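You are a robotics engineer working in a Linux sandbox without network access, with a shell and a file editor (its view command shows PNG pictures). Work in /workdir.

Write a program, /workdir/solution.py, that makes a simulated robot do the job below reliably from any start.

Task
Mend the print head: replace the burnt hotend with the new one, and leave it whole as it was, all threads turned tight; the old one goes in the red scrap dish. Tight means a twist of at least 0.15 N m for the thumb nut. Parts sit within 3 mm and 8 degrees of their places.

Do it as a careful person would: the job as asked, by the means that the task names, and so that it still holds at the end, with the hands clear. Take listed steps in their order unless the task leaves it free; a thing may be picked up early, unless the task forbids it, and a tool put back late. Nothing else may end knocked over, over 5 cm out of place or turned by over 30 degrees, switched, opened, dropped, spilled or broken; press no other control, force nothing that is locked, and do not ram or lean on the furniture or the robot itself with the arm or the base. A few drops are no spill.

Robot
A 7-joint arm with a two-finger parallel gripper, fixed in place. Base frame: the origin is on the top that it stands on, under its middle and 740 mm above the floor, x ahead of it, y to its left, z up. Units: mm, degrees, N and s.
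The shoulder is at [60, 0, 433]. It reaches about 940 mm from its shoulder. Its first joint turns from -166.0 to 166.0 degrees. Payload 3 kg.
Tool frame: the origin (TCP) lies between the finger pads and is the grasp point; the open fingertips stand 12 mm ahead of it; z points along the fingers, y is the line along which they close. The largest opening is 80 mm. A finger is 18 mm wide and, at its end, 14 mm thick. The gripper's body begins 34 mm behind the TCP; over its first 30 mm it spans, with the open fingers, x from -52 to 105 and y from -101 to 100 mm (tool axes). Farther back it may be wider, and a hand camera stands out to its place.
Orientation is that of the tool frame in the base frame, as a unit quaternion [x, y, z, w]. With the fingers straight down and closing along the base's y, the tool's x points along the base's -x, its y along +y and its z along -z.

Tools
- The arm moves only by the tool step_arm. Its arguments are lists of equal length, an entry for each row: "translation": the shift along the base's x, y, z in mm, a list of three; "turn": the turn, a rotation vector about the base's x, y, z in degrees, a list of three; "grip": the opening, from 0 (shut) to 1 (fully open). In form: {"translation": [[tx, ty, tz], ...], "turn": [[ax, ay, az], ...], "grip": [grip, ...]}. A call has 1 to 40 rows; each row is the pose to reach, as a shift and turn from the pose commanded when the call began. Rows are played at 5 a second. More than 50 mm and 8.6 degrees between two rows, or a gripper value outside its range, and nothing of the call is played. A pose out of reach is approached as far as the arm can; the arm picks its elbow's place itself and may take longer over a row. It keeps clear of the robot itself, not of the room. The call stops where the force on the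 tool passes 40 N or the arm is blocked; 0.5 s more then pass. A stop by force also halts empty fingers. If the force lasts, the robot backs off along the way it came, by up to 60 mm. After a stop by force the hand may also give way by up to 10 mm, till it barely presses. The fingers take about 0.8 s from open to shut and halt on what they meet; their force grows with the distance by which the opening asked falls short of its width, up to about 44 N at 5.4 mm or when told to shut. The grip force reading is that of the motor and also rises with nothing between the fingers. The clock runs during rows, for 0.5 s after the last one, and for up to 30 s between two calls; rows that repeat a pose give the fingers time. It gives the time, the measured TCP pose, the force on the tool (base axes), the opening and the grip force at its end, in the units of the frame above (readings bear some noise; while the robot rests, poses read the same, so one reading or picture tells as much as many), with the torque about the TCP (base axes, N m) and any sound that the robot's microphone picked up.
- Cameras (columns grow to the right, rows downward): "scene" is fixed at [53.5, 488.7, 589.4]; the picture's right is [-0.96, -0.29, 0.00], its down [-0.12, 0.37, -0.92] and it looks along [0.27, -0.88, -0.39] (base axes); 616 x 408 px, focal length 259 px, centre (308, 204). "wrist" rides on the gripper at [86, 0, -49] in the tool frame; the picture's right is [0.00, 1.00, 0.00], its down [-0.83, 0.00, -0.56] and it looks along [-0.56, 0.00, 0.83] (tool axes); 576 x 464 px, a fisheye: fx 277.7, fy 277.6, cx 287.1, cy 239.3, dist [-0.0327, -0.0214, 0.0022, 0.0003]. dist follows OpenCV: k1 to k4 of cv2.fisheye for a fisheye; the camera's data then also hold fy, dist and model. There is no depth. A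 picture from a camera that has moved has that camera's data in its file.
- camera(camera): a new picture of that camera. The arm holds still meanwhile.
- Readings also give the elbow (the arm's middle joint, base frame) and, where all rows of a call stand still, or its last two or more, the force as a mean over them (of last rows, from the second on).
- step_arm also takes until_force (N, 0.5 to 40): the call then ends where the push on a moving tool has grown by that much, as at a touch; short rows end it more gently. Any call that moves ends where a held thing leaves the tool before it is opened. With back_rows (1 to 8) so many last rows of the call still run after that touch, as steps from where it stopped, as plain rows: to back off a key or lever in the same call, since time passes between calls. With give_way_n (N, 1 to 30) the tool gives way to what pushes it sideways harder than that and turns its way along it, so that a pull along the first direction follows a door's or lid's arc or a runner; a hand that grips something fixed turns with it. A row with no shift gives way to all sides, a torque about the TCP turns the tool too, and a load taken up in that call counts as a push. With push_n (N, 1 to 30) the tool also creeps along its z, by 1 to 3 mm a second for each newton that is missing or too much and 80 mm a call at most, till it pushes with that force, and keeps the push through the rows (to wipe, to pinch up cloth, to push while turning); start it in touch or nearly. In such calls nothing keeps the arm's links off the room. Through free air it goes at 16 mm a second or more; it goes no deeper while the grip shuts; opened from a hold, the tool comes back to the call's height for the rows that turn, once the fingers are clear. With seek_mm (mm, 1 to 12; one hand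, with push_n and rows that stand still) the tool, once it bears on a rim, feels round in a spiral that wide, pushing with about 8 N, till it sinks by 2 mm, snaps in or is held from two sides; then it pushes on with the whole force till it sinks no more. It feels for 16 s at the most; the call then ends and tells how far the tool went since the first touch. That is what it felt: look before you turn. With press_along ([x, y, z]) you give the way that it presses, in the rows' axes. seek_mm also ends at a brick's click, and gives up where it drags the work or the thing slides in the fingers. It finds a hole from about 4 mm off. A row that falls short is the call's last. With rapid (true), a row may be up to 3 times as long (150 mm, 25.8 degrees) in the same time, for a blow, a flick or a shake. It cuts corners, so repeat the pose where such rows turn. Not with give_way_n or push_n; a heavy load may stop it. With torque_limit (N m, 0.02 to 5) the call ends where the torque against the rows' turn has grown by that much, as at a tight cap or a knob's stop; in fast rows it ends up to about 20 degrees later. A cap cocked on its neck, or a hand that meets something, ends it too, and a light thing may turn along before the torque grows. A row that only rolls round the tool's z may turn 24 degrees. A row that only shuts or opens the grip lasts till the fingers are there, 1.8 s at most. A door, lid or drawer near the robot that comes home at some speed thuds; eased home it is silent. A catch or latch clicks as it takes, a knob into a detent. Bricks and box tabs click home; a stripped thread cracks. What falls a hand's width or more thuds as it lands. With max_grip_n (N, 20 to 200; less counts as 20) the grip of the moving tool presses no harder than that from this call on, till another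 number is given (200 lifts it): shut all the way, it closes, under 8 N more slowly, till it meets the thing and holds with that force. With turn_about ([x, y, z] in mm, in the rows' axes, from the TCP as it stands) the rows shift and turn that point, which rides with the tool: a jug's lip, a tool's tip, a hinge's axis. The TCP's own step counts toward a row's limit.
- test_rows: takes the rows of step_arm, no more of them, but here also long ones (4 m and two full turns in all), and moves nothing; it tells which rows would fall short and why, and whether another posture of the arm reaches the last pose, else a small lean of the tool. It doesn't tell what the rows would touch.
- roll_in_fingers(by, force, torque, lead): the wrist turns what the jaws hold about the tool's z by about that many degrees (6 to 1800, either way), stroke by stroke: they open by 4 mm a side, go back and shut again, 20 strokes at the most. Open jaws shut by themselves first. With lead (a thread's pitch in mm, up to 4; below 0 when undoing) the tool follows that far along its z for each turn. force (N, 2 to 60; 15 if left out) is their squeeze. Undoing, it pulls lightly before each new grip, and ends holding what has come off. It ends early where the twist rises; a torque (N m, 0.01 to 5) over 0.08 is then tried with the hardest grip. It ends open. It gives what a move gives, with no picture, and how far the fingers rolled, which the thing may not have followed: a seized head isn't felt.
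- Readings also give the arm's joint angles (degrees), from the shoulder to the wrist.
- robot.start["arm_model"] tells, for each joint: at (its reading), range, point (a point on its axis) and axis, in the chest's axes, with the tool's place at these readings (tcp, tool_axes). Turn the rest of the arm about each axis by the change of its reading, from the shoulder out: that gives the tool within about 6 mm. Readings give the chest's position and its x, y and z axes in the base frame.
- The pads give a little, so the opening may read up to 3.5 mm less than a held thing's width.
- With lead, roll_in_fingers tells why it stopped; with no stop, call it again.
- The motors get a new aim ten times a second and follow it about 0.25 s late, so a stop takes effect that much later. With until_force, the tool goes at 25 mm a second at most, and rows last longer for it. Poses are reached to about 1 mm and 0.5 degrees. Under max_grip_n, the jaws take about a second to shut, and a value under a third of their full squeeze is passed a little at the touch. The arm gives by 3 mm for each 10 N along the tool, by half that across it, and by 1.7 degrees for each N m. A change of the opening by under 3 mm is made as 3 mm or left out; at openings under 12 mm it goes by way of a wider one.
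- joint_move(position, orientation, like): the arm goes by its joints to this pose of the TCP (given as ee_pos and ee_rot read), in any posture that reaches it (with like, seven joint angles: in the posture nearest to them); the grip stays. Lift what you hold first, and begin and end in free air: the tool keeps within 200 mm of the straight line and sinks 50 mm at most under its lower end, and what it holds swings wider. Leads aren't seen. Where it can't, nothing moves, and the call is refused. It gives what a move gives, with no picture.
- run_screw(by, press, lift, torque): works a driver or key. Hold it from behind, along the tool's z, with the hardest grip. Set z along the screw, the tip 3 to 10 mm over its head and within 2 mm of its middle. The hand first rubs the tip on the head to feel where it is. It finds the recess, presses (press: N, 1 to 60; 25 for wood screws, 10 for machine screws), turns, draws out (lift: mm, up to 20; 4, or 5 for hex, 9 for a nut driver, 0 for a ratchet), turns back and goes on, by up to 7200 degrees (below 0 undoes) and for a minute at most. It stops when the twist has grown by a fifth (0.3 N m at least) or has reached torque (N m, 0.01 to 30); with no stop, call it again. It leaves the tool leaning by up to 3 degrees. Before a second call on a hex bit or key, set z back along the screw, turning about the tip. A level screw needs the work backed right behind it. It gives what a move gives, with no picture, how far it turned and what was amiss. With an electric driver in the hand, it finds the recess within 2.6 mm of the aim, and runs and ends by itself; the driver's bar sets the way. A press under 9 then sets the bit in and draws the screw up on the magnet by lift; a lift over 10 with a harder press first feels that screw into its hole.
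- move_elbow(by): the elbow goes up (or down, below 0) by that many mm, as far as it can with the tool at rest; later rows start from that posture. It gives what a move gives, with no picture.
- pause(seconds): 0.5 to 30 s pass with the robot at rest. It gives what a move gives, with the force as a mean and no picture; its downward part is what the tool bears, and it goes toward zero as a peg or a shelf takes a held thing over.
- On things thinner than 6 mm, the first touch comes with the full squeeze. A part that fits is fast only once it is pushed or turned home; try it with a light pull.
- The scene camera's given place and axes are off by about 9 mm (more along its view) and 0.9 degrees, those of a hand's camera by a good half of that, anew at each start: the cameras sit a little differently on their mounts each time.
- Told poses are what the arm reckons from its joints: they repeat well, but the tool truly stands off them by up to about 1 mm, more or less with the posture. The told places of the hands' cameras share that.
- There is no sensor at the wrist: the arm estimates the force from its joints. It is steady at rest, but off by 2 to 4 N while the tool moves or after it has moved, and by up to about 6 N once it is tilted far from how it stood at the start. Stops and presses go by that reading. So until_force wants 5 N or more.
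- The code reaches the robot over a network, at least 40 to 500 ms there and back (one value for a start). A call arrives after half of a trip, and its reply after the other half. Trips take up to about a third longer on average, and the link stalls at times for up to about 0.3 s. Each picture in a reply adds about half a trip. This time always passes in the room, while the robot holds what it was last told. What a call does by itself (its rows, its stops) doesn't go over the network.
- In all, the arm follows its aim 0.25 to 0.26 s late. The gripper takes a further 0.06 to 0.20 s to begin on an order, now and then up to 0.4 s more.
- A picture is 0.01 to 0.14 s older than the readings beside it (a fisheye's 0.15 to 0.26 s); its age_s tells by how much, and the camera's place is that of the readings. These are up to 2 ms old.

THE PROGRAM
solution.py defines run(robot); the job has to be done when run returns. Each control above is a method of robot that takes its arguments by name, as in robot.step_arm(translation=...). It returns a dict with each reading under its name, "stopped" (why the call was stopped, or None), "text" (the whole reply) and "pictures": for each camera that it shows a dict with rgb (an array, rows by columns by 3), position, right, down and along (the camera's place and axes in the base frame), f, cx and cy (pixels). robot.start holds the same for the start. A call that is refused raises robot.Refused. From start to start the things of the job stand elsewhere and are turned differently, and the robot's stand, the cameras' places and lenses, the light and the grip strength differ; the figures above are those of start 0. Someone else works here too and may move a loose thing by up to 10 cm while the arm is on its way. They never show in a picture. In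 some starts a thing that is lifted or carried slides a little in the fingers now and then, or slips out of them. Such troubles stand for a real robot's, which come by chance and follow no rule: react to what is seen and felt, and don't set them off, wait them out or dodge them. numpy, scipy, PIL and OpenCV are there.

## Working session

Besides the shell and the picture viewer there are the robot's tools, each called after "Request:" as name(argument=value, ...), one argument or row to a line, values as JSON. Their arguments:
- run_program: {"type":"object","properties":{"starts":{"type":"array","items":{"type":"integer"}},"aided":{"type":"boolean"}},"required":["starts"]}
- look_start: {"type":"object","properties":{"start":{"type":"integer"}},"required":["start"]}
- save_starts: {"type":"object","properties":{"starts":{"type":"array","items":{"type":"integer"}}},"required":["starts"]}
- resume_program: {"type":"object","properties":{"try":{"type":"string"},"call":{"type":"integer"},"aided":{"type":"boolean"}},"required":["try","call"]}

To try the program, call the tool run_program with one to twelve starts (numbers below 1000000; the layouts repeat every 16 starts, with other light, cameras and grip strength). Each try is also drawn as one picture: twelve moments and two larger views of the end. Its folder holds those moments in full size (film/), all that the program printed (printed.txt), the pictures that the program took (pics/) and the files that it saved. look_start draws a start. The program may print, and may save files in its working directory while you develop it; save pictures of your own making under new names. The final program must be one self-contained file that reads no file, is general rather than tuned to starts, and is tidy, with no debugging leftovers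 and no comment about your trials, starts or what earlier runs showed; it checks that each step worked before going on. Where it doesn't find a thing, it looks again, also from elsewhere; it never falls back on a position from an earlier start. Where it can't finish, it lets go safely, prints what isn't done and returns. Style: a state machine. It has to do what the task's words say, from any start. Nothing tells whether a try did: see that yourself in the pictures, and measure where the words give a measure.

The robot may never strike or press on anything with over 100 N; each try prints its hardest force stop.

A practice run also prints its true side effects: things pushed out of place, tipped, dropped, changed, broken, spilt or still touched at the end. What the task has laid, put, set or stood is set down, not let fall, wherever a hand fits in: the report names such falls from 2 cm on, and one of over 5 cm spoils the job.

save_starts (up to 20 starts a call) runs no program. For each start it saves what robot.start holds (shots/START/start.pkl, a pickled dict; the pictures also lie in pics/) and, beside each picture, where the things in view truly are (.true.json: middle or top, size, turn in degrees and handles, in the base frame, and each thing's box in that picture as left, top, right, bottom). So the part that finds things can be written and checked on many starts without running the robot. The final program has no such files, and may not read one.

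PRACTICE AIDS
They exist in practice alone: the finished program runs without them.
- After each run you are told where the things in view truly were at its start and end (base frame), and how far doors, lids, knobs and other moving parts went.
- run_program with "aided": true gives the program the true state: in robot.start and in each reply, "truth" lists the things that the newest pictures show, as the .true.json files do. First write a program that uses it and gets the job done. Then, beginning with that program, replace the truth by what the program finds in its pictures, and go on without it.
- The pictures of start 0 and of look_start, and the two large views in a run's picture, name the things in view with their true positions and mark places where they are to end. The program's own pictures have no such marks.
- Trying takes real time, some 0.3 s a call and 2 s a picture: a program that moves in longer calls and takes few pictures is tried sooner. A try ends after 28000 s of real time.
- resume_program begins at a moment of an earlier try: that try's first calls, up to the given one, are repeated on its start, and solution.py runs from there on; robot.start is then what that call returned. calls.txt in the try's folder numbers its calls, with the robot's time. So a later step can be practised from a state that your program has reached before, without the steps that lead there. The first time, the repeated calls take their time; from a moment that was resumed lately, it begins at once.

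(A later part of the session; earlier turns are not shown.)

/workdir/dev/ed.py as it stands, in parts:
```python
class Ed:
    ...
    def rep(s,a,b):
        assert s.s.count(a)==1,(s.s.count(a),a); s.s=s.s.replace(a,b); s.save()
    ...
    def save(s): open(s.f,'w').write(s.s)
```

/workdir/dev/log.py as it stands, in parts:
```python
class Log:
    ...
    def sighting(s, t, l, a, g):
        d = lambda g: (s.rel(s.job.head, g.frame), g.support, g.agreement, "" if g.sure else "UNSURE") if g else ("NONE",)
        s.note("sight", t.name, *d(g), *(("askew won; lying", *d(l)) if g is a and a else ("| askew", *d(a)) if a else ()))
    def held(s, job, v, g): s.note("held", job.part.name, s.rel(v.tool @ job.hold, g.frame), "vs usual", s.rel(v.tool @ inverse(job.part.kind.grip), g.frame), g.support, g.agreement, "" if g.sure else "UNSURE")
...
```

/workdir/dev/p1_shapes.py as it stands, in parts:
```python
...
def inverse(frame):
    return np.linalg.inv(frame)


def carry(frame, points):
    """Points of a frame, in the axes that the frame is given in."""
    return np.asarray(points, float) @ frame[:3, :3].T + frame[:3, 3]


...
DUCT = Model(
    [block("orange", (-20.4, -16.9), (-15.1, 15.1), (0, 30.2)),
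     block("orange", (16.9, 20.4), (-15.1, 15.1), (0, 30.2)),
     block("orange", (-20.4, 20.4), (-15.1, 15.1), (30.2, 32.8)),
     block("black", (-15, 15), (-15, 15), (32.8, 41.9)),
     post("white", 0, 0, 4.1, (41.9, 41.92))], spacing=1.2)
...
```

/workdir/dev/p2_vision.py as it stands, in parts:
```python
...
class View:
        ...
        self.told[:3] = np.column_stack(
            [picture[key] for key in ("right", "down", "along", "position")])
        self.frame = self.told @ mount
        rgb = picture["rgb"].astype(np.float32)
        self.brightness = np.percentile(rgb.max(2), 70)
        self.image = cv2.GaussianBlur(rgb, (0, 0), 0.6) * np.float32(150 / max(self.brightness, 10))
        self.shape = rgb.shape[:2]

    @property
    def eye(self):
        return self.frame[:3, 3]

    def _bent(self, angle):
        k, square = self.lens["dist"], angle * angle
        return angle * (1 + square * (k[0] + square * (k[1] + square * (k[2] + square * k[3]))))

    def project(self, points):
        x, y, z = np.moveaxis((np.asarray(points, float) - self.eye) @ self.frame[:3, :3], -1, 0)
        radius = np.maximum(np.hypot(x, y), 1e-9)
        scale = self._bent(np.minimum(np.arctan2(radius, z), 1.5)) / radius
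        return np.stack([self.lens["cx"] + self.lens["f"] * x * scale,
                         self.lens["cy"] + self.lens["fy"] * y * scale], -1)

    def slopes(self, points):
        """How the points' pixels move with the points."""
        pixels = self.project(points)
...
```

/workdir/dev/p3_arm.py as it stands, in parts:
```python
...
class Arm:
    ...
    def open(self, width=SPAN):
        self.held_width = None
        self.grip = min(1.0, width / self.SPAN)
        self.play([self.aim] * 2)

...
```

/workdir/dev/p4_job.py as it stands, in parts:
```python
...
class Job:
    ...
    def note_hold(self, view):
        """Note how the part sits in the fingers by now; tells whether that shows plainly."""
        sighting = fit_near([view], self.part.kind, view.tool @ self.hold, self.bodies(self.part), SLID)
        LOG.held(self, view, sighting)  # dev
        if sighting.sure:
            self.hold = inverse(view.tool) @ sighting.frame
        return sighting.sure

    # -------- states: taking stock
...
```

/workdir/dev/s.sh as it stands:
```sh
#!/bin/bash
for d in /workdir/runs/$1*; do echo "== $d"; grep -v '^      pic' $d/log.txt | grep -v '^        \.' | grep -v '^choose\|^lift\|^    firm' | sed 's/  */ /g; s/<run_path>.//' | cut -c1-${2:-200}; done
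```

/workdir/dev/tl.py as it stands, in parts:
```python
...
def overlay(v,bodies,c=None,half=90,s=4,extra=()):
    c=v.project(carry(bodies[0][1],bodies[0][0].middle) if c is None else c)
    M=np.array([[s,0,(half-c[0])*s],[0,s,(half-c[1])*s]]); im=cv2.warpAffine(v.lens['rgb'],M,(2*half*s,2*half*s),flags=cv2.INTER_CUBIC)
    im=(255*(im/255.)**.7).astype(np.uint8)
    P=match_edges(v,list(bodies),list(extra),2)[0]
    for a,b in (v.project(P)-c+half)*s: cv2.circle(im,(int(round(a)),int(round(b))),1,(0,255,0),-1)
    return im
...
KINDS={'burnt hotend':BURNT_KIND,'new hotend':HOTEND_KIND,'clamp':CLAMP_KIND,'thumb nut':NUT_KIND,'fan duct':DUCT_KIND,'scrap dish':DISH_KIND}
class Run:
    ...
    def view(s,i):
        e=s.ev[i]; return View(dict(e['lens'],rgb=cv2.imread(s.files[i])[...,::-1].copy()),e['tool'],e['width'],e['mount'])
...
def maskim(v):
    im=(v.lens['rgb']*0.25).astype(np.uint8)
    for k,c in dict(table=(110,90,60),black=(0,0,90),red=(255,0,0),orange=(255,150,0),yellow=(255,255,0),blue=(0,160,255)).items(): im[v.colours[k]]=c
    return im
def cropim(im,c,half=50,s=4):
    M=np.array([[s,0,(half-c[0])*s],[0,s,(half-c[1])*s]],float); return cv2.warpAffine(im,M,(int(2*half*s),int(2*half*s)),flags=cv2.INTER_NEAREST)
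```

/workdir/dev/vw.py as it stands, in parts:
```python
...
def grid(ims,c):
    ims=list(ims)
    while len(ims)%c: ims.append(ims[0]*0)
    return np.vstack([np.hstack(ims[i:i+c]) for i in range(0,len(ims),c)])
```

```bash
cd /workdir/dev && cat tl.py && cat log.py && grep -n "held\|firm\|pic" /workdir/runs/033_start6/log.txt | sed 's/  */ /g' | cut -c1-200 | grep -B3 "held clamp\|held fan\|held burnt" | head -90; sed -n '/^def agreement/,/^def nut_doubt/p' p2_vision.py
```

```text
import sys,glob,pickle,re,time
sys.path.insert(0,'/workdir/dev')
exec(''.join(open(f'/workdir/dev/{f}').read() for f in sorted(glob.glob('p[1234]_*.py',root_dir='/workdir/dev'))))
exec(open('/workdir/dev/log.py').read()); LOG.out=lambda *a:None
from vw import load,save,grid
np.set_printoptions(precision=2,suppress=True,linewidth=200)
def mk(p,mount=np.eye(4),w=None):
    t=np.eye(4); t[:3,:3]=Rotation.from_quat(p['ee_rot']).as_matrix(); t[:3,3]=p['ee_pos']
    return View(p,t,w or p.get('width') or 80,mount)
def sdir(s): return f'/workdir/runs/{"009" if s<8 else "010"}_start{s}'
def true(p,n):
    for k in p['truth']:
        if k['name']==n: return k
def rel(f,t):
    d=inverse(f)@t; return np.round(np.r_[d[:3,3],turn_between(np.eye(4),d)],2)
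def overlay(v,bodies,c=None,half=90,s=4,extra=()):
    c=v.project(carry(bodies[0][1],bodies[0][0].middle) if c is None else c)
    M=np.array([[s,0,(half-c[0])*s],[0,s,(half-c[1])*s]]); im=cv2.warpAffine(v.lens['rgb'],M,(2*half*s,2*half*s),flags=cv2.INTER_CUBIC)
    im=(255*(im/255.)**.7).astype(np.uint8)
    P=match_edges(v,list(bodies),list(extra),2)[0]
    for a,b in (v.project(P)-c+half)*s: cv2.circle(im,(int(round(a)),int(round(b))),1,(0,255,0),-1)
    return im
import os
KINDS={'burnt hotend':BURNT_KIND,'new hotend':HOTEND_KIND,'clamp':CLAMP_KIND,'thumb nut':NUT_KIND,'fan duct':DUCT_KIND,'scrap dish':DISH_KIND}
class Run:
    def __init__(s,name):
        s.d=glob.glob(f'/workdir/runs/{name}*')[0] if not os.path.isdir(f'/workdir/runs/{name}') else f'/workdir/runs/{name}'; s.ev=load(s.d+'/events.pkl')
        s.files=sorted(glob.glob(s.d+'/pics/*_wrist.png'),key=lambda f:int(os.path.basename(f).split('_')[0]))[-len(s.ev):]
    def view(s,i):
        e=s.ev[i]; return View(dict(e['lens'],rgb=cv2.imread(s.files[i])[...,::-1].copy()),e['tool'],e['width'],e['mount'])
    def bodies(s,i,without=None):
        e=s.ev[i]; return [(CARRIAGE,e['head']),(UNDERSIDE,e['head'])]+[(KINDS[n].model,t[0]) for n,t in e['things'].items() if n!=without and t[0] is not None]
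    def list(s):
        for i,e in enumerate(s.ev): print(i,e['call'],os.path.basename(s.files[i]),e['state'],e['part'],e['width'])
class Fake:
    start=load(glob.glob('/workdir/shots/*/start.pkl')[0])
    class Refused(Exception): pass
    def test_rows(**k): return {'text':''}
def job_at(r,i):
    LOG.call=lambda *a:None
    j=Job(Fake); e=r.ev[i]; j.head=e['head']; j.arm.tool=j.arm.aim=e['tool']; j.arm.width=e['width']; j.hold=e['hold']; j.arm.mount=e['mount']
    for t in (j.old,j.dish,*j.stack):
        t.frame,p,t.seat=e['things'][t.name]; t.place=Place[p]
        if t.name==e['part']: j.part=t
    j.ground=Ground(j.head[:3,3])
    for k,q in enumerate(r.ev[:i+1]):
        if q['state']=='measure_head':
            v=r.view(k); v.frame=v.told@e['mount']; j.ground.add(v,r.bodies(min(m for m,z in enumerate(r.ev) if z['state']=='take_off')))
    LOG.job=j
    return j
def crop(v,P,half=50,s=4,g=.8):
    c=v.project(P); M=np.array([[s,0,(half-c[0])*s],[0,s,(half-c[1])*s]]); im=cv2.warpAffine(v.lens['rgb'],M,(2*half*s,2*half*s),flags=cv2.INTER_CUBIC)
    return (255*(im/255.)**g).astype(np.uint8)
def maskim(v):
    im=(v.lens['rgb']*0.25).astype(np.uint8)
    for k,c in dict(table=(110,90,60),black=(0,0,90),red=(255,0,0),orange=(255,150,0),yellow=(255,255,0),blue=(0,160,255)).items(): im[v.colours[k]]=c
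    return im
def cropim(im,c,half=50,s=4):
    M=np.array([[s,0,(half-c[0])*s],[0,s,(half-c[1])*s]],float); return cv2.warpAffine(im,M,(int(2*half*s),int(2*half*s)),flags=cv2.INTER_NEAREST)


class Log:
    def __init__(s):
        import pickle, time
        s.pk = pickle; s.events = []; s.saves = {}; s.n = 0; s.job = None; s.calls = 0; s.truth = None; s.clock = 0; s.file = None
        np.set_printoptions(precision=2, suppress=True, linewidth=200)
    def out(s, *a):
        if s.file is None: s.file = open("log.txt", "w")
        print(*a, file=s.file, flush=True)
    def rel(s, f, t):
        d = inverse(f) @ t; return np.round(np.r_[d[:3, 3], turn_between(np.eye(4), d)], 2)
    def note(s, *a): s.out("   ", *[round(x, 2) if isinstance(x, float) else x for x in a])
    def call(s, arm, r):
        s.calls += 1; s.clock = r.get("clock")
        snd = [l for l in r["text"].split("\n") if l.startswith("sound") or "rolled" in l]
        h = s.job.head if s.job and s.job.head is not None else np.eye(4)
        s.out("        .", s.calls - 1, s.clock, carry(inverse(h), arm.tool[:3, 3]).round(1), "yaw", round(tilt_and_yaw(inverse(h) @ arm.tool)[1]), "J3", arm.joints[2], "J7", arm.joints[6], "F", arm.force, "w", arm.width, arm.stopped[:90], *snd)
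        if any(l.startswith("sound") for l in snd): s.note("SOUND", *snd)
    def picture(s, arm, p):
        s.calls += 1; s.n += 1
        d = {k: v for k, v in p.items() if k != "rgb"}
        s.events.append(dict(lens=d, tool=arm.tool, width=arm.width, mount=arm.mount, call=s.calls - 1, head=s.job.head, hold=s.job.hold, part=s.job.part and s.job.part.name, state=s.st,
                             things={t.name: (t.frame, t.place.name, t.seat) for t in (s.job.old, s.job.dish, *s.job.stack)}))
        s.pk.dump(s.events, open("events.pkl", "wb")); s.out("      pic", s.n - 1, "call", s.calls - 1)
    def state(s, job, st):
        s.job = job; s.st = st.value; s.out(st.value, job.part.name if job.part else "", "call", s.calls - 1, "t", s.clock)
        if st.value == "choose":
            s.saves[s.calls - 1] = dict(head=job.head, mount=job.arm.mount, votes=job.ground.votes.astype(np.int16), things={t.name: (t.frame, t.place.name, t.seat) for t in (job.old, job.dish, *job.stack)})
            s.pk.dump(s.saves, open("saves.pkl", "wb"))
    def trouble(s, job, st):
        import traceback
        s.out("TROUBLE", traceback.format_exc().strip().split("\n")[-1]); return st
    def sighting(s, t, l, a, g):
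        d = lambda g: (s.rel(s.job.head, g.frame), g.support, g.agreement, "" if g.sure else "UNSURE") if g else ("NONE",)
        s.note("sight", t.name, *d(g), *(("askew won; lying", *d(l)) if g is a and a else ("| askew", *d(a)) if a else ()))
    def held(s, job, v, g): s.note("held", job.part.name, s.rel(v.tool @ job.hold, g.frame), "vs usual", s.rel(v.tool @ inverse(job.part.kind.grip), g.frame), g.support, g.agreement, "" if g.sure else "UNSURE")
    def head(s, job, sup): s.note("head", s.rel(np.eye(4), job.head), "mount", s.rel(np.eye(4), job.arm.mount), np.array(sup))
    def seat(s, job, g): s.note("seat", job.part.name, s.rel(job.part.frame, g.frame), g.support, g.agreement, "" if g.sure else "UNSURE")
    def gripped(s, job): s.note("gripped", job.part.name, s.rel(job.part.frame, job.arm.tool @ job.hold), job.arm.width, job.arm.force)
    def down(s, job, t): s.note("down", s.rel(job.head, job.arm.tool @ job.hold))
    def dropped(s, job):
        s.note("dropped at", s.rel(job.head, job.part.frame))
    def where(s, job): return s.rel(job.head @ job.part.kind.seat, job.arm.tool @ job.hold)
    def seated(s, job, goal): s.note("seated", job.part.name, s.where(job), "from goal", s.rel(goal @ job.hold, job.arm.tool @ job.hold), job.arm.force)
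    def tried(s, job, goal): s.note("tried", s.rel(job.head @ job.part.kind.seat, goal @ job.hold)[[0, 1, 2, 5]], "->", s.where(job)[[0, 1, 2, 5]], job.arm.force)
    def walls(s, job, start, w): s.note("walls", np.array(w), s.where(job))
    def checked(s, job, p, g): s.note("checked", p.name, s.rel(job.head @ p.kind.seat, g.frame), g.support, g.agreement, "" if g.sure else "UNSURE")


LOG = Log()
36: pic 7 call 27
45: pic 8 call 32
46: firm [-0.17 0.14 -0.63 0.46 -0.1 -0.27] 0.64 0.69 moved [-0.13 0.54 -0.67 0.9 -0.17 -0.4 ] 0.64 0.68
47: held fan duct [-0.17 0.14 -0.63 0.46 -0.1 -0.27] vs usual [-0.17 0.14 -0.63 0.46 -0.1 -0.27] 0.64 0.69 
--
100: pic 11 call 67
109: pic 12 call 72
110: firm [ 0.5 0.24 -0.81 -0.09 0.24 0.37] 0.6 0.84 moved [ 1.88 0.17 -1.89 -0.19 -0.5 0.27] 0.76 0.84
111: held clamp [ 1.88 0.17 -1.89 -0.19 -0.5 0.27] vs usual [ 1.88 0.17 -1.89 -0.19 -0.5 0.27] 0.76 0.84 
139: pic 13 call 88
140: firm [-0.33 -0.15 0.39 -0.1 -0.04 0.46] 0.48 0.68 moved [ 0.03 3.27 -3.01 1.84 0.31 0.26] 0.58 0.72
141: held burnt hotend [ 0.03 3.27 -3.01 1.84 0.31 0.26] vs usual [ 0.03 3.27 -3.01 1.84 0.31 0.26] 0.58 0.72 
--
266: pic 24 call 156
281: pic 25 call 163
282: firm [ 0.35 0.29 0.08 -0.02 -0.07 0.05] 0.3 0.82 moved [ 2.93 -0.58 -4.05 -0.2 -1.49 0.11] 0.63 0.83
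283: held clamp [ 2.93 -0.58 -4.05 -0.2 -1.49 0.11] vs usual [ 2.99 -0.6 -4.37 -0.35 -1.51 0.28] 0.63 0.83 
290: pic 26 call 167
291: firm [-0.63 0.67 0.16 -0.01 -0.01 0.05] 0.74 0.76 moved [-0.82 0.69 0.32 -0.13 0.12 0.09] 0.75 0.75
292: held clamp [-0.63 0.67 0.16 -0.01 -0.01 0.05] vs usual [ 2.36 0.07 -4.24 -0.37 -1.52 0.33] 0.74 0.76 
--
312: pic 28 call 179
327: pic 29 call 186
328: firm [-0.24 0.24 -0.04 0.02 -0.16 -0.13] 0.43 0.86 moved [ 2.19 -0.37 -1.71 0.07 -1.77 -0.01] 0.55 0.87
329: held clamp [ 2.19 -0.37 -1.71 0.07 -1.77 -0.01] vs usual [ 2.04 -0.28 -1.58 0.23 -1.75 -0.08] 0.55 0.87 
--
467: pic 41 call 285
479: pic 42 call 293
480: firm [ 0.48 0. -0.59 0.33 -0.08 -0.02] 0.59 0.43 moved [ 0.56 0.66 -0.25 1.59 -0.37 -0.01] 0.61 0.42
481: held fan duct [ 0.48 0. -0.59 0.33 -0.08 -0.02] vs usual [ 0.1 -0.42 -0.39 0.24 -0.13 -0.03] 0.59 0.43 UNSURE
488: pic 43 call 297
489: firm [ 0.43 0.08 -0.49 0.34 -0.03 -0.35] 0.6 0.79 moved [ 0.49 0.4 -0.52 0.73 -0.13 -0.61] 0.59 0.78
490: held fan duct [ 0.43 0.08 -0.49 0.34 -0.03 -0.35] vs usual [ 0.05 -0.34 -0.28 0.25 -0.09 -0.36] 0.6 0.79 
--
506: pic 45 call 309
517: pic 46 call 316
518: firm [ 0.13 0.02 -0.45 0.12 -0.04 0.05] 0.6 0.44 moved [ 0.16 0.23 -0.48 0.34 -0.1 0.05] 0.6 0.44
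519: held fan duct [ 0.13 0.02 -0.45 0.12 -0.04 0.05] vs usual [-0.16 -0.42 -0.74 0.13 -0.04 -0.14] 0.6 0.44 UNSURE
526: pic 47 call 320
527: firm [-0.22 0.26 -0.4 0.35 0.02 -0.18] 0.58 0.79 moved [-0.17 0.6 -0.44 0.71 -0.04 -0.37] 0.57 0.78
528: held fan duct [-0.22 0.26 -0.4 0.35 0.02 -0.18] vs usual [-0.51 -0.18 -0.68 0.35 0.02 -0.36] 0.58 0.79 
--
544: pic 49 call 332
555: pic 50 call 339
556: firm [ 0.06 -0.28 -0.26 0.3 0.01 -0.07] 0.59 0.43 moved [ 0.12 0.28 -0.01 1.41 -0.16 -0.12] 0.61 0.42
557: held fan duct [ 0.06 -0.28 -0.26 0.3 0.01 -0.07] vs usual [ 0.03 -0.29 -0.02 0.35 -0.1 -0.13] 0.59 0.43 UNSURE
564: pic 51 call 343
565: firm [-0.23 -0.23 -0.16 0.14 0.07 -0.34] 0.56 0.78 moved [-0.19 -0.01 -0.11 0.55 0.03 -0.51] 0.56 0.77
566: held fan duct [-0.23 -0.23 -0.16 0.14 0.07 -0.34] vs usual [-0.26 -0.23 0.08 0.19 -0.04 -0.39] 0.56 0.78 
--
582: pic 53 call 355
593: pic 54 call 362
594: firm [-0.62 -0.11 -0.37 0.23 0.08 -0.22] 0.61 0.42 moved [-0.55 0.44 -0.17 1.18 -0.04 -0.37] 0.63 0.41
595: held fan duct [-0.62 -0.11 -0.37 0.23 0.08 -0.22] vs usual [-0.4 -0.33 -0.12 0.34 0.12 -0.23] 0.61 0.42 
def agreement(views, kind, frame, others):
    """How well the colours in the views agree with a thing in a pose, from 0 to 1.

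    In front of another body of its colour, they tell neither for it nor against it.
    """
    code = COLOURS.index(kind.colour)
    alike = [body for body in others if any(solid.code == code for solid in body[0].solids)]
    hits = faults = 0
    for view in views:
        painted, seen = view.paint([(kind.model, frame)], others), view.colours[kind.colour]
        body = (painted > 0) & (painted < OTHER) & view.valid
        expected = (painted == code) & view.valid
        missing = expected & ~seen
        stray = seen & grown(body, 25) & ~expected & ~grown(painted == code + OTHER, 4)
        moot = 0.45 * np.count_nonzero(expected & seen & (view.paint(alike) == code)) if alike else 0
        hits += np.count_nonzero(expected & seen) - moot
        faults += (np.count_nonzero(missing) - 0.7 * np.count_nonzero(missing & view.colours["black"])
                   + np.count_nonzero(stray) + moot
                   + 0.5 * np.count_nonzero(body & ~expected & view.colours["table"]))
    return hits / max(hits + faults, 60)


def climb(views, kind, frame, steps, others, axes=np.eye(3)):
    """Move a pose along the axes, and turn it about them, while the colours agree better."""
    score = agreement(views, kind, frame, others)
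    moves = [sign * row for row in np.diag(steps) if row.any() for sign in (1, -1)]
    for scale in (1, 1, 0.5, 0.5, 0.25, 0.25):
        for move in moves:
            step = scale * np.concatenate([axes @ move[:3], axes @ move[3:]])
            for _ in range(6):
                moved = nudged(frame, step, carry(frame, kind.model.middle))
                moved_score = agreement(views, kind, moved, others)
                if moved_score <= score + 1e-3:
                    break
                frame, score = moved, moved_score
    return frame


def nut_doubt(view, nut):
```

```bash
cd /workdir/dev && cat > /tmp/a.py <<'E'
exec(open('/workdir/dev/tl.py').read())
r=Run('033_start6')
ims=[]
for i in (12,13,25,26,29,42):
    v=r.view(i); e=r.ev[i]; k=KINDS[e['part']]
    ims.append(overlay(v,[(k.model,v.tool@e['hold'])],half=120,s=2))
ims.append(cropim(maskim(r.view(42)),r.view(42).project(carry(r.view(42).tool@r.ev[42]['hold'],DUCT.middle)),120,2))
ims.append(cropim(maskim(r.view(43)),r.view(43).project(carry(r.view(43).tool@r.ev[43]['hold'],DUCT.middle)),120,2))
save('a',grid(ims,4))
E
python /tmp/a.py; sed -n 262,296p /workdir/runs/033_start6/log.txt | sed 's/  */ /g' | cut -c1-200
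```

```text
 reviewed fan duct 0.19 TABLE
 sight clamp [ -99.36 -158.72 -0.32 0. 0. 30.07] 0.61 0.89 
 . 154 470.6 [ -99.4 -159. 130. ] yaw 30 J3 13.7 J7 17.1 F [-1.2 -1.3 -1.2] w 79.8 
 . 155 474.0 [ -99.2 -159. 66.4] yaw 30 J3 0.8 J7 23.4 F [ 0.5 -1.3 -1.4] w 79.8 
 pic 24 call 156
 sight thumb nut [ 102.12 -158.98 -0.02 0. 0. 21.16] 0.64 0.55 
 reviewed thumb nut 0.19 TABLE
 sight fan duct [ 1.24 -158.97 -0.31 0. 0. -15.03] 0.55 0.76 
 reviewed fan duct 0.2 TABLE
 sight clamp [ -99.83 -158.63 -0.33 0. 0. 29.8 ] 0.73 0.91 
 . 157 479.9 [ -99.2 -159. 66.4] yaw 30 J3 0.8 J7 23.4 F [ 0.5 -1.2 -1.3] w 32.0 
 . 158 482.8 [ -99.9 -158.7 17. ] yaw 30 J3 -4.3 J7 25.1 F [-0.8 -1. -0.9] w 32.0 
 . 159 484.9 [ -99.9 -158.6 17. ] yaw 30 J3 -4.3 J7 25.1 F [-0.7 -0.8 -0.9] w 15.4 
 gripped clamp [-0.03 0.1 -0. -0. 0. 0. ] 15.4 [-0.7 -0.8 -0.9]
lift clamp call 159 t 484.9
 . 160 486.8 [ -99.9 -158.6 36.8] yaw 30 J3 -2.6 J7 24.5 F [-0.6 -0.5 -2.3] w 15.4 
 . 161 488.1 [ -99.3 -158.8 71.5] yaw 30 J3 1.6 J7 23.1 F [-0.3 -0.2 -2.4] w 15.4 
insert clamp call 161 t 488.1
 . 162 491.2 [ -0.7 24.7 102.7] yaw 1 J3 9.1 J7 47.9 F [-1.6 0.2 -2.3] w 15.4 
 pic 25 call 163
 firm [ 0.35 0.29 0.08 -0.02 -0.07 0.05] 0.3 0.82 moved [ 2.93 -0.58 -4.05 -0.2 -1.49 0.11] 0.63 0.83
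 held clamp [ 2.93 -0.58 -4.05 -0.2 -1.49 0.11] vs usual [ 2.99 -0.6 -4.37 -0.35 -1.51 0.28] 0.63 0.83 
TROUBLE <run_path>.Trouble: it has to be taken anew
recover clamp call 163 t 491.2
 . 164 493.8 [ -0.2 24.9 123.5] yaw 1 J3 9.9 J7 47.4 F [-0.1 -1.8 -1.2] w 15.4 
 . 165 494.9 [ -0.2 24.9 123.4] yaw 1 J3 9.9 J7 47.4 F [-0.1 -1.9 -1.2] w 15.4 
park clamp call 165 t 494.9
 . 166 498.3 [ -78.3 -107.5 76.4] yaw 30 J3 7.4 J7 23.4 F [-0.7 0.6 -1.9] w 15.4 
 pic 26 call 167
 firm [-0.63 0.67 0.16 -0.01 -0.01 0.05] 0.74 0.76 moved [-0.82 0.69 0.32 -0.13 0.12 0.09] 0.75 0.75
 held clamp [-0.63 0.67 0.16 -0.01 -0.01 0.05] vs usual [ 2.36 0.07 -4.24 -0.37 -1.52 0.33] 0.74 0.76 
 sight fan duct [ -0.07 -158.91 -0.29 0.02 0. -13.73] 0.55 0.78 
 reviewed fan duct 0.19 TABLE
 . 168 501.5 [-102.5 -120.6 76.4] yaw 30 J3 3.5 J7 25.8 F [ 0.3 -0.3 -1.7] w 15.4 
 . 169 503.8 [-102.6 -121.2 42.1] yaw 30 J3 -0.4 J7 26.8 F [-1.2 0. -1.2] w 15.4 
```

View /workdir/view/a.png

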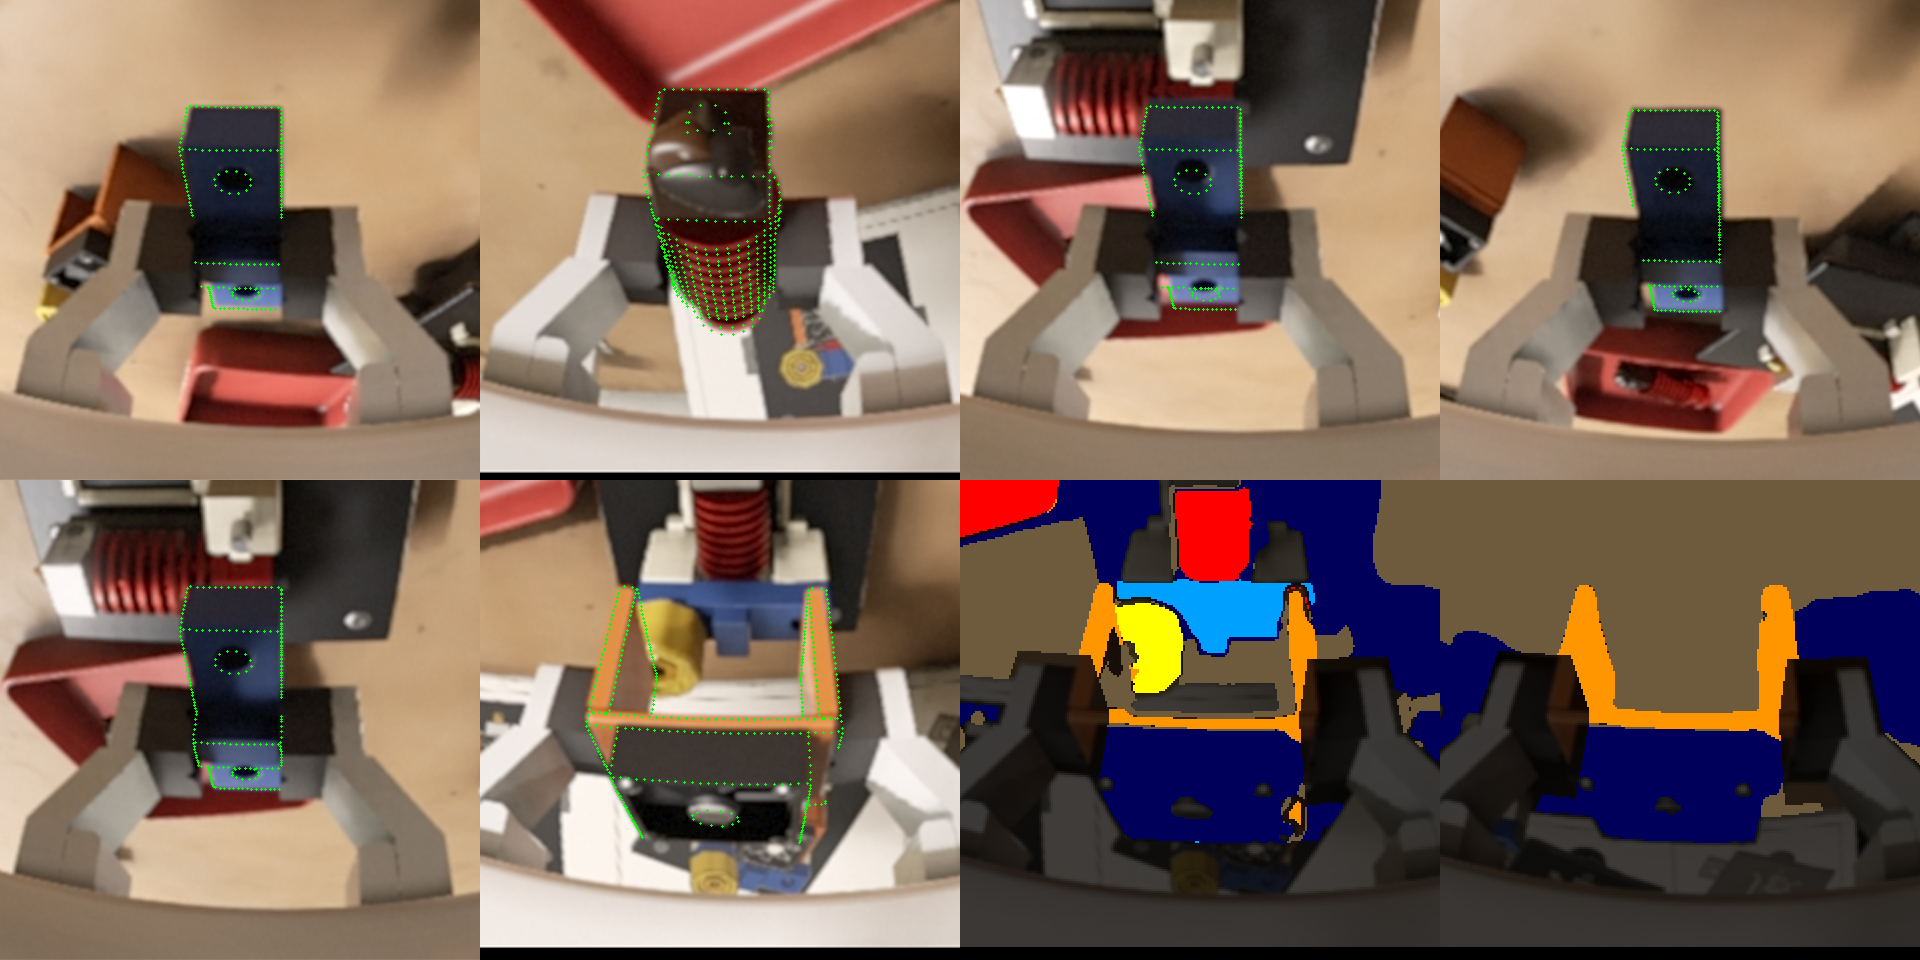

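```bash
cd /workdir/runs && grep -h "^    held" 02[6-9]*/log.txt 03*/log.txt | sed 's/  */ /g' | awk '{n=NF; u=""; if($NF=="UNSURE"){u="U";n--}; print $2,$3,$(n-1),$n,u}' | sed 's/\[.*\] //; s/ \[[^ ]*//' | awk '{n=NF; u=""; if($NF=="U"){u="U";n--}; print $(n-1)+$n, $0}' | sort -n | head -40; grep -h "^    held" 02[6-9]*/log.txt 03*/log.txt | wc -l;  for s in 13 10 4; do /workdir/dev/s.sh 033_start$s 200 | grep 'held\|down\|TROUBLE\|tried\|seated\|dropped\|press\|pull\|walls\|=='; done
```

```text
0.66 clamp 0.56 0.1 U
0.72 clamp 0.64 0.08 U
0.83 clamp 0.7 0.13 U
0.85 thumb nut 0.54 0.31 U
0.86 clamp 0.71 0.15 U
0.86 new hotend 0.47 0.39 U
0.87 new hotend 0.29 0.58 
0.88 clamp 0.7 0.18 U
0.88 clamp 0.74 0.14 U
0.9 new hotend 0.48 0.42 U
0.9 new hotend 0.49 0.41 U
0.91 new hotend 0.52 0.39 U
0.92 new hotend 0.52 0.4 U
0.93 new hotend 0.49 0.44 U
0.93 new hotend 0.5 0.43 U
0.93 new hotend 0.52 0.41 U
0.93 new hotend 0.52 0.41 U
0.93 new hotend 0.53 0.4 U
0.94 new hotend 0.41 0.53 
0.94 new hotend 0.46 0.48 
0.94 new hotend 0.52 0.42 U
0.94 new hotend 0.53 0.41 U
0.96 new hotend 0.5 0.46 
0.96 new hotend 0.53 0.43 U
0.96 new hotend 0.53 0.43 U
0.96 new hotend 0.54 0.42 U
0.96 new hotend 0.54 0.42 U
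0.97 fan duct 0.51 0.46 
0.97 new hotend 0.51 0.46 
0.97 new hotend 0.53 0.44 U
0.97 new hotend 0.54 0.43 U
0.97 new hotend 0.54 0.43 U
0.98 fan duct 0.51 0.47 
0.98 new hotend 0.53 0.45 
0.98 new hotend 0.54 0.44 U
0.98 new hotend 0.56 0.42 U
0.98 thumb nut 0.3 0.68 
0.99 new hotend 0.51 0.48 
0.99 new hotend 0.52 0.47 
0.99 new hotend 0.53 0.46 
437
== /workdir/runs/033_start13
 held fan duct [-0.25 0.09 -0.26 0.27 0.12 0.09] vs usual [-0.25 0.09 -0.26 0.27 0.12 0.09] 0.57 0.84 
 down [ 100.02 -119.36 -0.86 0.33 -0.02 -14.96]
 held thumb nut [-0.5 1.76 0.24 -0.25 -0.13 15.02] vs usual [-0.5 1.76 -5.26 -0.25 -0.13 15.02] 0.61 0.94 
 down [-100.09 -118.65 -0.66 -0.21 -0.24 14.85]
 held clamp [ 1.18 0.49 -0.6 -0.17 0. -0.14] vs usual [ 1.18 0.49 -0.6 -0.17 0. -0.14] 0.8 0.97 
 down [ 1.64 -158.6 -0.7 -0.21 -0.13 14.71]
 held burnt hotend [-0.26 0.07 -0.22 0.02 0.02 0.15] vs usual [-0.26 0.07 -0.22 0.02 0.02 0.15] 0.69 0.67 
 down [142.72 43.49 6.34 6.92 -0.75 -14.27]
TROUBLE Trouble: it has to be taken anew
 held new hotend [-0.91 0.59 -0.19 -0.26 3.97 0.07] vs usual [ 0.38 -1.42 -2.99 -6.17 -22.13 178.38] 0.63 0.85 
 down [-100.03 -200.97 -0.26 -2.16 3.5 60.22]
 held new hotend [-0.48 0.18 -0.43 0.16 -0.02 0.13] vs usual [-0.52 0.06 -0.6 0.39 -0.05 0.24] 0.67 0.64 
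 tried [-0. 0. 0. -0.] -> [ 0.36 0.55 3.41 -0.04] [1. 1.5 0.3]
 walls [ 1. -0.28 1.07] [ 0.24 1.09 3.01 0.08 -0.18 -0.04]
 seated new hotend [-0.26 0.17 -1.19 0.08 -0.18 0.07] from goal [-0.26 0.17 -1.19 0.08 -0.18 0.07] [-1. 0. 3.9]
 held clamp [-0.07 0.82 -0.27 -0.01 -0.29 1.17] vs usual [-0.27 0.59 -0.02 -0.05 -0.14 0.86] 0.7 0.95 
 tried [ 0.29 0.33 -0.7 -0.02] -> [-0.18 0.57 10.08 0.49] [-0.9 -0.1 1.1]
 tried [-0.18 0.67 -0.7 -0.02] -> [-0.23 0.64 1.68 0.02] [0. 1. 1.2]
 seated clamp [ 0.62 0.92 -0.42 0.16 -0.22 0.02] from goal [ 0.34 0.59 0.28 0.13 -0.08 0.04] [-1. 0.2 0.3]
 held thumb nut [ 0.11 0.21 -0.09 0.4 0.07 -0.05] vs usual [0.01 0.03 0.22 0.31 0.14 0.31] 0.61 0.94 
 tried [-0.07 0.39 -0.31 -0.05] -> [0.06 0.77 4.72 0.14] [-1.3 2.5 -0.3]
 pull 0.0 [ 3.3 6.3 -7.6]
 seated thumb nut [ 0.41 -0.47 4.32 -0.24 -0.32 -120.58] from goal [ 0.47 -0.83 4.64 -0.36 -0.78 -120.53] [-2. 0.7 0.4]
 held fan duct [-0.25 -0.62 0.33 -1.51 0.4 0.03] vs usual [-0.46 -0.63 0.33 -1.54 0.25 -0.15] 0.59 0.72 
 tried [-0.2 -0.05 -0.34 0.17] -> [-0.02 -0.01 1.32 0.39] [-1. -0.7 6.4]
 press -1.2 0.46 [-4. -7.1 18.3]
 pull 0.0 [-2.8 3.5 -2.3]
 press -1.2 0.46 [-5.8 -6.7 18.5]
 seated fan duct [-0.47 0.59 0.13 0.25 0.13 0.03] from goal [-0.27 0.64 0.46 0.03 0.11 -0.14] [-0.6 1.6 1.9]
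== /workdir/runs/033_start10
 held fan duct [ 0.55 -0.31 -0.5 0.17 0.05 -0.12] vs usual [ 0.55 -0.31 -0.5 0.17 0.05 -0.12] 0.61 0.81 
 down [ 0.97 -160.66 -0.51 0.24 0.18 -14.91]
 held thumb nut [ 0.64 -1.04 -0.15 0.49 -0.09 14.99] vs usual [ 0.64 -1.04 -5.65 0.49 -0.09 14.99] 0.57 0.91 
 down [ 101.12 -160.9 -0.07 0.65 -0.1 30.15]
 held clamp [ 0.52 -0.42 -0.46 -0.04 -0.13 -0.25] vs usual [ 0.52 -0.42 -0.46 -0.04 -0.13 -0.25] 0.76 0.95 
 down [ 201.27 -160.4 -0.68 0.03 -0.03 14.71]
 held burnt hotend [ 0.26 0.71 -0.76 0.09 0.06 0.24] vs usual [ 0.26 0.71 -0.76 0.09 0.06 0.24] 0.59 0.66 
 down [149.38 -18.68 3.34 -0.06 -0.15 -14.81]
 held new hotend [-0.01 -0.43 0.51 0.14 0. -0.26] vs usual [ 0.27 -0.48 0.31 0.12 -0.11 -0.23] 0.52 0.62 
 tried [ 0. -0. 0. -0.] -> [-0.03 -0.38 3.42 0.06] [-0.1 1.2 0.2]
 walls [-0.01 -1.28 -0.15] [ 0.11 -0.23 2.84 -0.28 -0.03 -0.31]
 seated new hotend [-0.1 -0.06 0.42 0.08 -0. -0.2 ] from goal [-0.1 -0.06 0.42 0.08 -0. -0.2 ] [ 0.1 -0.5 5.2]
 held clamp [-1.11 -0.92 -1.17 -0.04 -0.09 -0.11] vs usual [-0.91 -0.58 -0.16 -0.1 -0.2 -0.01] 0.64 0.94 
 tried [-0.16 -0.16 -0.44 0.16] -> [-0.9 -0.18 10.74 0.33] [0. 0.7 1. ]
 tried [-0.95 -0.2 -0.44 0.16] -> [-0.83 -0.39 1.84 0.33] [-1.6 0.5 0. ]
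 seated clamp [-0.97 -0.25 0.34 0.07 -0.39 0.33] from goal [-0.81 -0.09 0.79 0.07 -0.17 0.17] [-0.1 1.4 0.2]
 held thumb nut [ 0.4 -0.28 -0.08 0.36 -0.01 -0.06] vs usual [ 0.57 -0.63 -0.68 0.38 -0.01 -0.36] 0.6 0.92 
 tried [ 0.13 -0.02 -0.26 -0.02] -> [ 0.41 0.44 4.72 -0.18] [-0.7 -0.5 1.4]
 pull 0.1 [ -0.6 -0.7 -11.4]
 seated thumb nut [ -0.69 -0.1 4.52 0.17 -0.27 -119.78] from goal [ -0.81 -0.05 4.78 -0.02 -0.67 -119.76] [-0.9 -2.5 -2.6]
 held fan duct [ 0.28 -0.03 -0.32 0.44 -0.16 0.05] vs usual [ 0.27 0.03 -0.28 0.46 -0.41 0.19] 0.56 0.46 
 tried [ 0.11 -0.44 -0.76 0.07] -> [-0.05 -0.2 0.42 -0.03] [-0.5 0. 2.3]
 press -1.4 -0.22 [-1.2 -5.8 19.2]
 pull 0.0 [-0.3 1.5 -6.3]
 press -1.4 -0.22 [-1.5 -7.7 18. ]
 seated fan duct [-0.14 0.06 -0.98 0.48 -0.16 0.12] from goal [-0.24 0.5 -0.22 0.26 -0.18 0.05] [-0.7 -1.7 2.3]
== /workdir/runs/033_start4
 held fan duct [ 0.04 0.48 -0.4 0.32 0.04 0.07] vs usual [ 0.04 0.48 -0.4 0.32 0.04 0.07] 0.59 0.84 
 down [ -99.22 -119.47 -0.51 0.33 0.04 -0.04]
 held thumb nut [ 0.1 1.47 0.18 -0.19 0.07 15.1 ] vs usual [ 0.1 1.47 -5.32 -0.19 0.07 15.1 ] 0.66 0.91 
 down [ 0.82 -158.1 -1.73 -0.08 0.1 15.09]
 held clamp [ 0.79 -0.19 -0.95 0.05 0.03 -0.01] vs usual [ 0.79 -0.19 -0.95 0.05 0.03 -0.01] 0.86 0.97 
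 down [ 101.41 -160.01 -0.76 -0.12 0.23 14.81]
 held burnt hotend [-0.13 1.1 -1.74 0.08 0.36 -0.05] vs usual [-0.13 1.1 -1.74 0.08 0.36 -0.05] 0.6 0.66 
 down [145.1 -24.24 5.56 7.17 -0.72 -15.11]
TROUBLE Trouble: it has to be taken anew
 held new hotend [ 0.12 0.81 -1.05 -0.25 0.03 0.01] vs usual [ -0.17 6.07 -2.19 11.05 11.26 -89.46] 0.62 0.76 
 down [-200.51 -80.62 -0.4 0.05 0.47 -60. ]
 held new hotend [-0.07 0.43 -0.39 -0.03 0.04 0.19] vs usual [ 0.15 0.27 0.01 -0.13 0.11 0.03] 0.67 0.6 
 tried [0. 0. 0. 0.] -> [-0.06 0.15 3.11 -0.09] [ 1.3 -0.7 -1. ]
 walls [ 1.17 -0.32 1.1 ] [ 0.48 1.06 2.71 -0.12 0.11 -0.09]
 seated new hotend [ 0.22 0.96 -1. 0.03 0.05 0.02] from goal [ 0.22 0.96 -1. 0.03 0.05 0.02] [ 0.5 -1.3 2.4]
 held clamp [ 0.86 0.26 -0.38 0.01 -0.01 0.04] vs usual [ 1.28 0.19 -0.1 0.15 -0.22 0.03] 0.67 0.96 
 tried [ 0.41 0.24 -0.66 0.09] -> [ 0.16 -0.18 10.11 -0.13] [ 1.2 0.3 -0.6]
 tried [ 0.08 -0.12 -0.66 0.09] -> [ 0.14 -0.03 1.1 0.34] [ 2.4 -1.3 0.5]
 seated clamp [ 1.41 0.22 -0.6 -0.06 -0.13 0.34] from goal [ 1.01 -0.03 0.06 -0.07 0.05 0.25] [ 0.6 -0.3 7.8]
 held thumb nut [ 0.63 -0.37 0.1 0.4 0.03 0.06] vs usual [-0.02 -0.06 -0.2 0.42 0.29 -0.1 ] 0.59 0.91 
 tried [ 0.19 0.46 -0.5 0.02] -> [-0.1 0.16 4.81 0.15] [ 0.6 -0.8 0.7]
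 pull 0.1 [-1.9 -2.7 -7.6]
 seated thumb nut [ -0.16 0.24 4.71 0.52 -0.88 -119.78] from goal [ -0.35 -0.19 5.21 0.26 -1.34 -119.79] [-0.6 -2.8 -0.6]
TROUBLE Trouble: the arm was held up (stopped in row 6: the held thing left the tool; the commanded pose is now the measured one)
 held fan duct [ 0.56 -0.47 -0.01 0.26 0.18 -0.18] vs usual [ 0.19 0.02 0.43 0.05 0.1 -0. ] 0.58 0.57 
 tried [ 0.27 0.06 -0.45 0.25] -> [ 0.47 -0.24 0.73 0.4 ] [ 0.4 -0.2 1.7]
 press -0.2 0.98 [-1.5 -7.8 15.7]
 pull 2.3 [ 0.8 -0.6 -1.1]
 press -1.1 0.08 [ -1.6 -14.6 21.4]
 pull 0.0 [ 1.5 3. -7.3]
 press -1.1 0.08 [ -1.7 -11.5 19.2]
 seated fan duct [ 0.03 -0.33 -0.37 0.31 0.08 0.25] from goal [-0.24 -0.39 0.08 0.16 0.08 -0.01] [ 0.8 -0.6 -0.6]
```

```bash
cd /workdir/runs && grep -c "^    held.*UNSURE" 02[6-9]*/log.txt 03*/log.txt | grep -v ':0'; grep -h "^    held" 032*/log.txt 033*/log.txt | sed 's/  */ /g' | sed 's/\[.*\] //' | awk '{n=NF; u=""; if($NF=="UNSURE"){u="U";n--}; print $n, $0}' | sort -n | head -20;  /workdir/dev/s.sh 033_start4 200 | grep -v 'reviewed\|0.0 0.0 UNSURE' | sed -n '/^pick_up fan/,$p'
```

```text
026_start1/log.txt:13
027_start6/log.txt:1
028_start6/log.txt:1
030_start13/log.txt:23
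033_start6/log.txt:3
0.42  held fan duct 0.61 0.42 
0.43  held fan duct 0.59 0.43 UNSURE
0.43  held fan duct 0.59 0.43 UNSURE
0.44  held fan duct 0.6 0.44 UNSURE
0.46  held fan duct 0.51 0.46 
0.46  held fan duct 0.56 0.46 
0.47  held fan duct 0.51 0.47 
0.47  held new hotend 0.54 0.47 
0.48  held new hotend 0.46 0.48 
0.52  held fan duct 0.67 0.52 
0.57  held fan duct 0.58 0.57 
0.6  held new hotend 0.67 0.6 
0.61  held new hotend 0.68 0.61 
0.62  held new hotend 0.52 0.62 
0.63  held fan duct 0.55 0.63 
0.64  held burnt hotend 0.62 0.64 
0.64  held new hotend 0.64 0.64 
0.64  held new hotend 0.67 0.64 
0.65  held burnt hotend 0.6 0.65 
0.66  held burnt hotend 0.59 0.66 
pick_up fan duct call 239 t 720.5
 sight fan duct [-100.45 -119.02 -0.4 0.02 0. 0.44] 0.73 0.73 
 sight fan duct [-100.07 -119.65 -0.46 0.01 0.01 -0.14] 0.72 0.68 
 gripped fan duct [-0.09 -0.02 -0.1 0.11 0.04 -0.51] 41.0 [ 1.1 0.4 -0.4]
TROUBLE Trouble: the arm was held up (stopped in row 6: the held thing left the tool; the commanded pose is now the measured one)
recover fan duct call 250 t 741.2
locate fan duct call 253 t 744.9
 sight fan duct [ -99.6 -120.7 -0.4 0.01 0.01 -0.35] 0.67 0.7 
pick_up fan duct call 259 t 752.1
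 sight fan duct [ -99.57 -120.59 -0.23 0. 0. -0.39] 0.74 0.65 
 sight fan duct [ -99.73 -120.7 -0.57 0.01 0.01 -0.45] 0.74 0.69 
 gripped fan duct [ 0. 0. -0. -0. 0. -0.] 41.0 [ 1.4 -0.8 0.7]
insert fan duct call 270 t 772.4
 held fan duct [ 0.56 -0.47 -0.01 0.26 0.18 -0.18] vs usual [ 0.19 0.02 0.43 0.05 0.1 -0. ] 0.58 0.57 
 tried [ 0.27 0.06 -0.45 0.25] -> [ 0.47 -0.24 0.73 0.4 ] [ 0.4 -0.2 1.7]
 press -0.2 0.98 [-1.5 -7.8 15.7]
 pull 2.3 [ 0.8 -0.6 -1.1]
 press -1.1 0.08 [ -1.6 -14.6 21.4]
 pull 0.0 [ 1.5 3. -7.3]
 press -1.1 0.08 [ -1.7 -11.5 19.2]
 seated fan duct [ 0.03 -0.33 -0.37 0.31 0.08 0.25] from goal [-0.24 -0.39 0.08 0.16 0.08 -0.01] [ 0.8 -0.6 -0.6]
verify fan duct call 282 t 796.5
 checked fan duct [ 0.1 0.07 -0.3 -0.03 0.03 -0.05] 0.62 0.76 
inspect call 291 t 807.7
 sight scrap dish [162.38 -23.85 0.04 0. -0. 10.84] 0.43 0.93 
 checked clamp [ 0.72 -0.14 -0.73 0.02 0.04 0.24] 0.75 0.89 
 checked thumb nut [ 0.5 0.31 -0.52 0.31 -0.19 -0.39] 0.68 0.91 
 checked fan duct [ 0.18 0.23 -0.73 0.1 0.13 -0.24] 0.61 0.75 
```

```bash
cd /workdir/dev && cat ed.py ex.py && python - <<'E'
from ed import Ed
e=Ed('p4_job.py')
e.rep('''        if sighting.sure:
            self.hold = inverse(view.tool) @ sighting.frame
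        return sighting.sure
''','''        if sighting.fits:
            self.hold = inverse(view.tool) @ sighting.frame
        return sighting.fits
''')
e=Ed('p2_vision.py')
e.rep('''    @property
    def sure(self):
        return self.merit > 0.85 and (self.agreement > 0.45 or self.support > 0.6)
''','''    @property
    def fits(self):
        """Whether the pose is to be trusted, if the thing is known to be there."""
        return self.merit > 0.85

    @property
    def sure(self):
        """Whether it is the thing indeed."""
        return self.fits and (self.agreement > 0.45 or self.support > 0.6)
''')
E
grep -n "def fits" -A4 p2_vision.py; grep -n "sighting.fits" p4_job.py; tail -5 /workdir/runs/033_start10/calls.txt | cut -c1-200; grep "^    head" /workdir/runs/033_start10/log.txt; grep -n "rolled\|rose" /workdir/runs/033_start10/log.txt | cut -c1-330 | tail -12
```

```text
class Ed:
    def __init__(s,f): s.f='/workdir/dev/'+f; s.s=open(s.f).read()
    def rep(s,a,b):
        assert s.s.count(a)==1,(s.s.count(a),a); s.s=s.s.replace(a,b); s.save()
    def span(s,a,b,new):
        i=s.s.index(a); assert s.s.count(a)==1,a; j=s.s.index(b,i+1); s.s=s.s[:i]+new+s.s[j:]; s.save()
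    def save(s): open(s.f,'w').write(s.s)
import sys,glob
src=''.join(open(f).read() for f in sorted(glob.glob('/workdir/dev/p[1-9]_*.py')))+open('/workdir/dev/log.py').read()+open(sys.argv[1]).read()
compile(src,'solution.py','exec'); open('/workdir/solution.py','w').write(src)
446:    def fits(self):
447-        """Whether the pose is to be trusted, if the thing is known to be there."""
448-        return self.merit > 0.85
449-
450-    @property
348:        if sighting.fits:
350:        return sighting.fits
302 776.1 s step_arm
303 777.4 s step_arm
304 777.5 s camera
305 780.8 s step_arm
306 783.8 s step_arm
    head [145.98 490.62   0.    -0.    -0.    45.05] mount [-3.77 -3.45  2.63 -0.1  -0.02  0.02] [0.65 0.7  0.58 0.7  0.58]
66:        . 45 132.5 [19.  24.5 94.6] yaw -189 J3 31.4 J7 -100.7 F [0.9 0.9 0.1] w 36.0  fingers rolled: -720.0
69:        . 48 191.8 [19.3 24.3 95.8] yaw -189 J3 36.5 J7 -97.7 F [ 0.4  0.3 -0.3] w 36.8  fingers rolled: -720.0
72:        . 51 250.8 [19.7 24.3 97. ] yaw -189 J3 37.5 J7 -96.7 F [-0.1  0.7  0.3] w 36.0  fingers rolled: -720.0
75:        . 54 266.9 [ 19.9  23.5 100.1] yaw -89 J3 48.9 J7 -191.0 F [-0.3 -0.2 -1.4] w 22.8 it has come off its thread and is still held fingers rolled: -280.0
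303:        . 189 546.1 [20.  24.3 91.7] yaw -9 J3 4.6 J7 51.8 F [0.3 0.2 0.1] w 37.2  fingers rolled: 360.0
306:        . 192 572.1 [20.  24.3 91.8] yaw -10 J3 4.3 J7 51.5 F [-0.7  1.2 -0.3] w 36.0  fingers rolled: 360.0
309:        . 195 598.2 [19.2 24.3 92. ] yaw -9 J3 4.8 J7 51.6 F [-0.5  1.1 -1.1] w 36.0  fingers rolled: 360.0
312:        . 198 624.4 [19.5 24.3 91.4] yaw -9 J3 4.9 J7 51.2 F [-1.5  0.4 -0.9] w 36.0  fingers rolled: 360.0
315:        . 201 650.5 [20.2 24.1 91.4] yaw -9 J3 4.2 J7 51.6 F [0.1 0.  0. ] w 36.0  fingers rolled: 360.0
318:        . 204 674.0 [20.2 24.1 92.3] yaw -17 J3 3.8 J7 59.0 F [-0.1  0.4 -0.9] w 36.0 the twist at the wrist rose to the torque asked for fingers rolled: 226.0
321:        . 207 692.9 [19.9 24.3 92.1] yaw -208 J3 32.8 J7 -80.1 F [-0.8  0.1  0.2] w 36.8 the twist at the wrist rose to the torque asked for fingers rolled: 11.0
```

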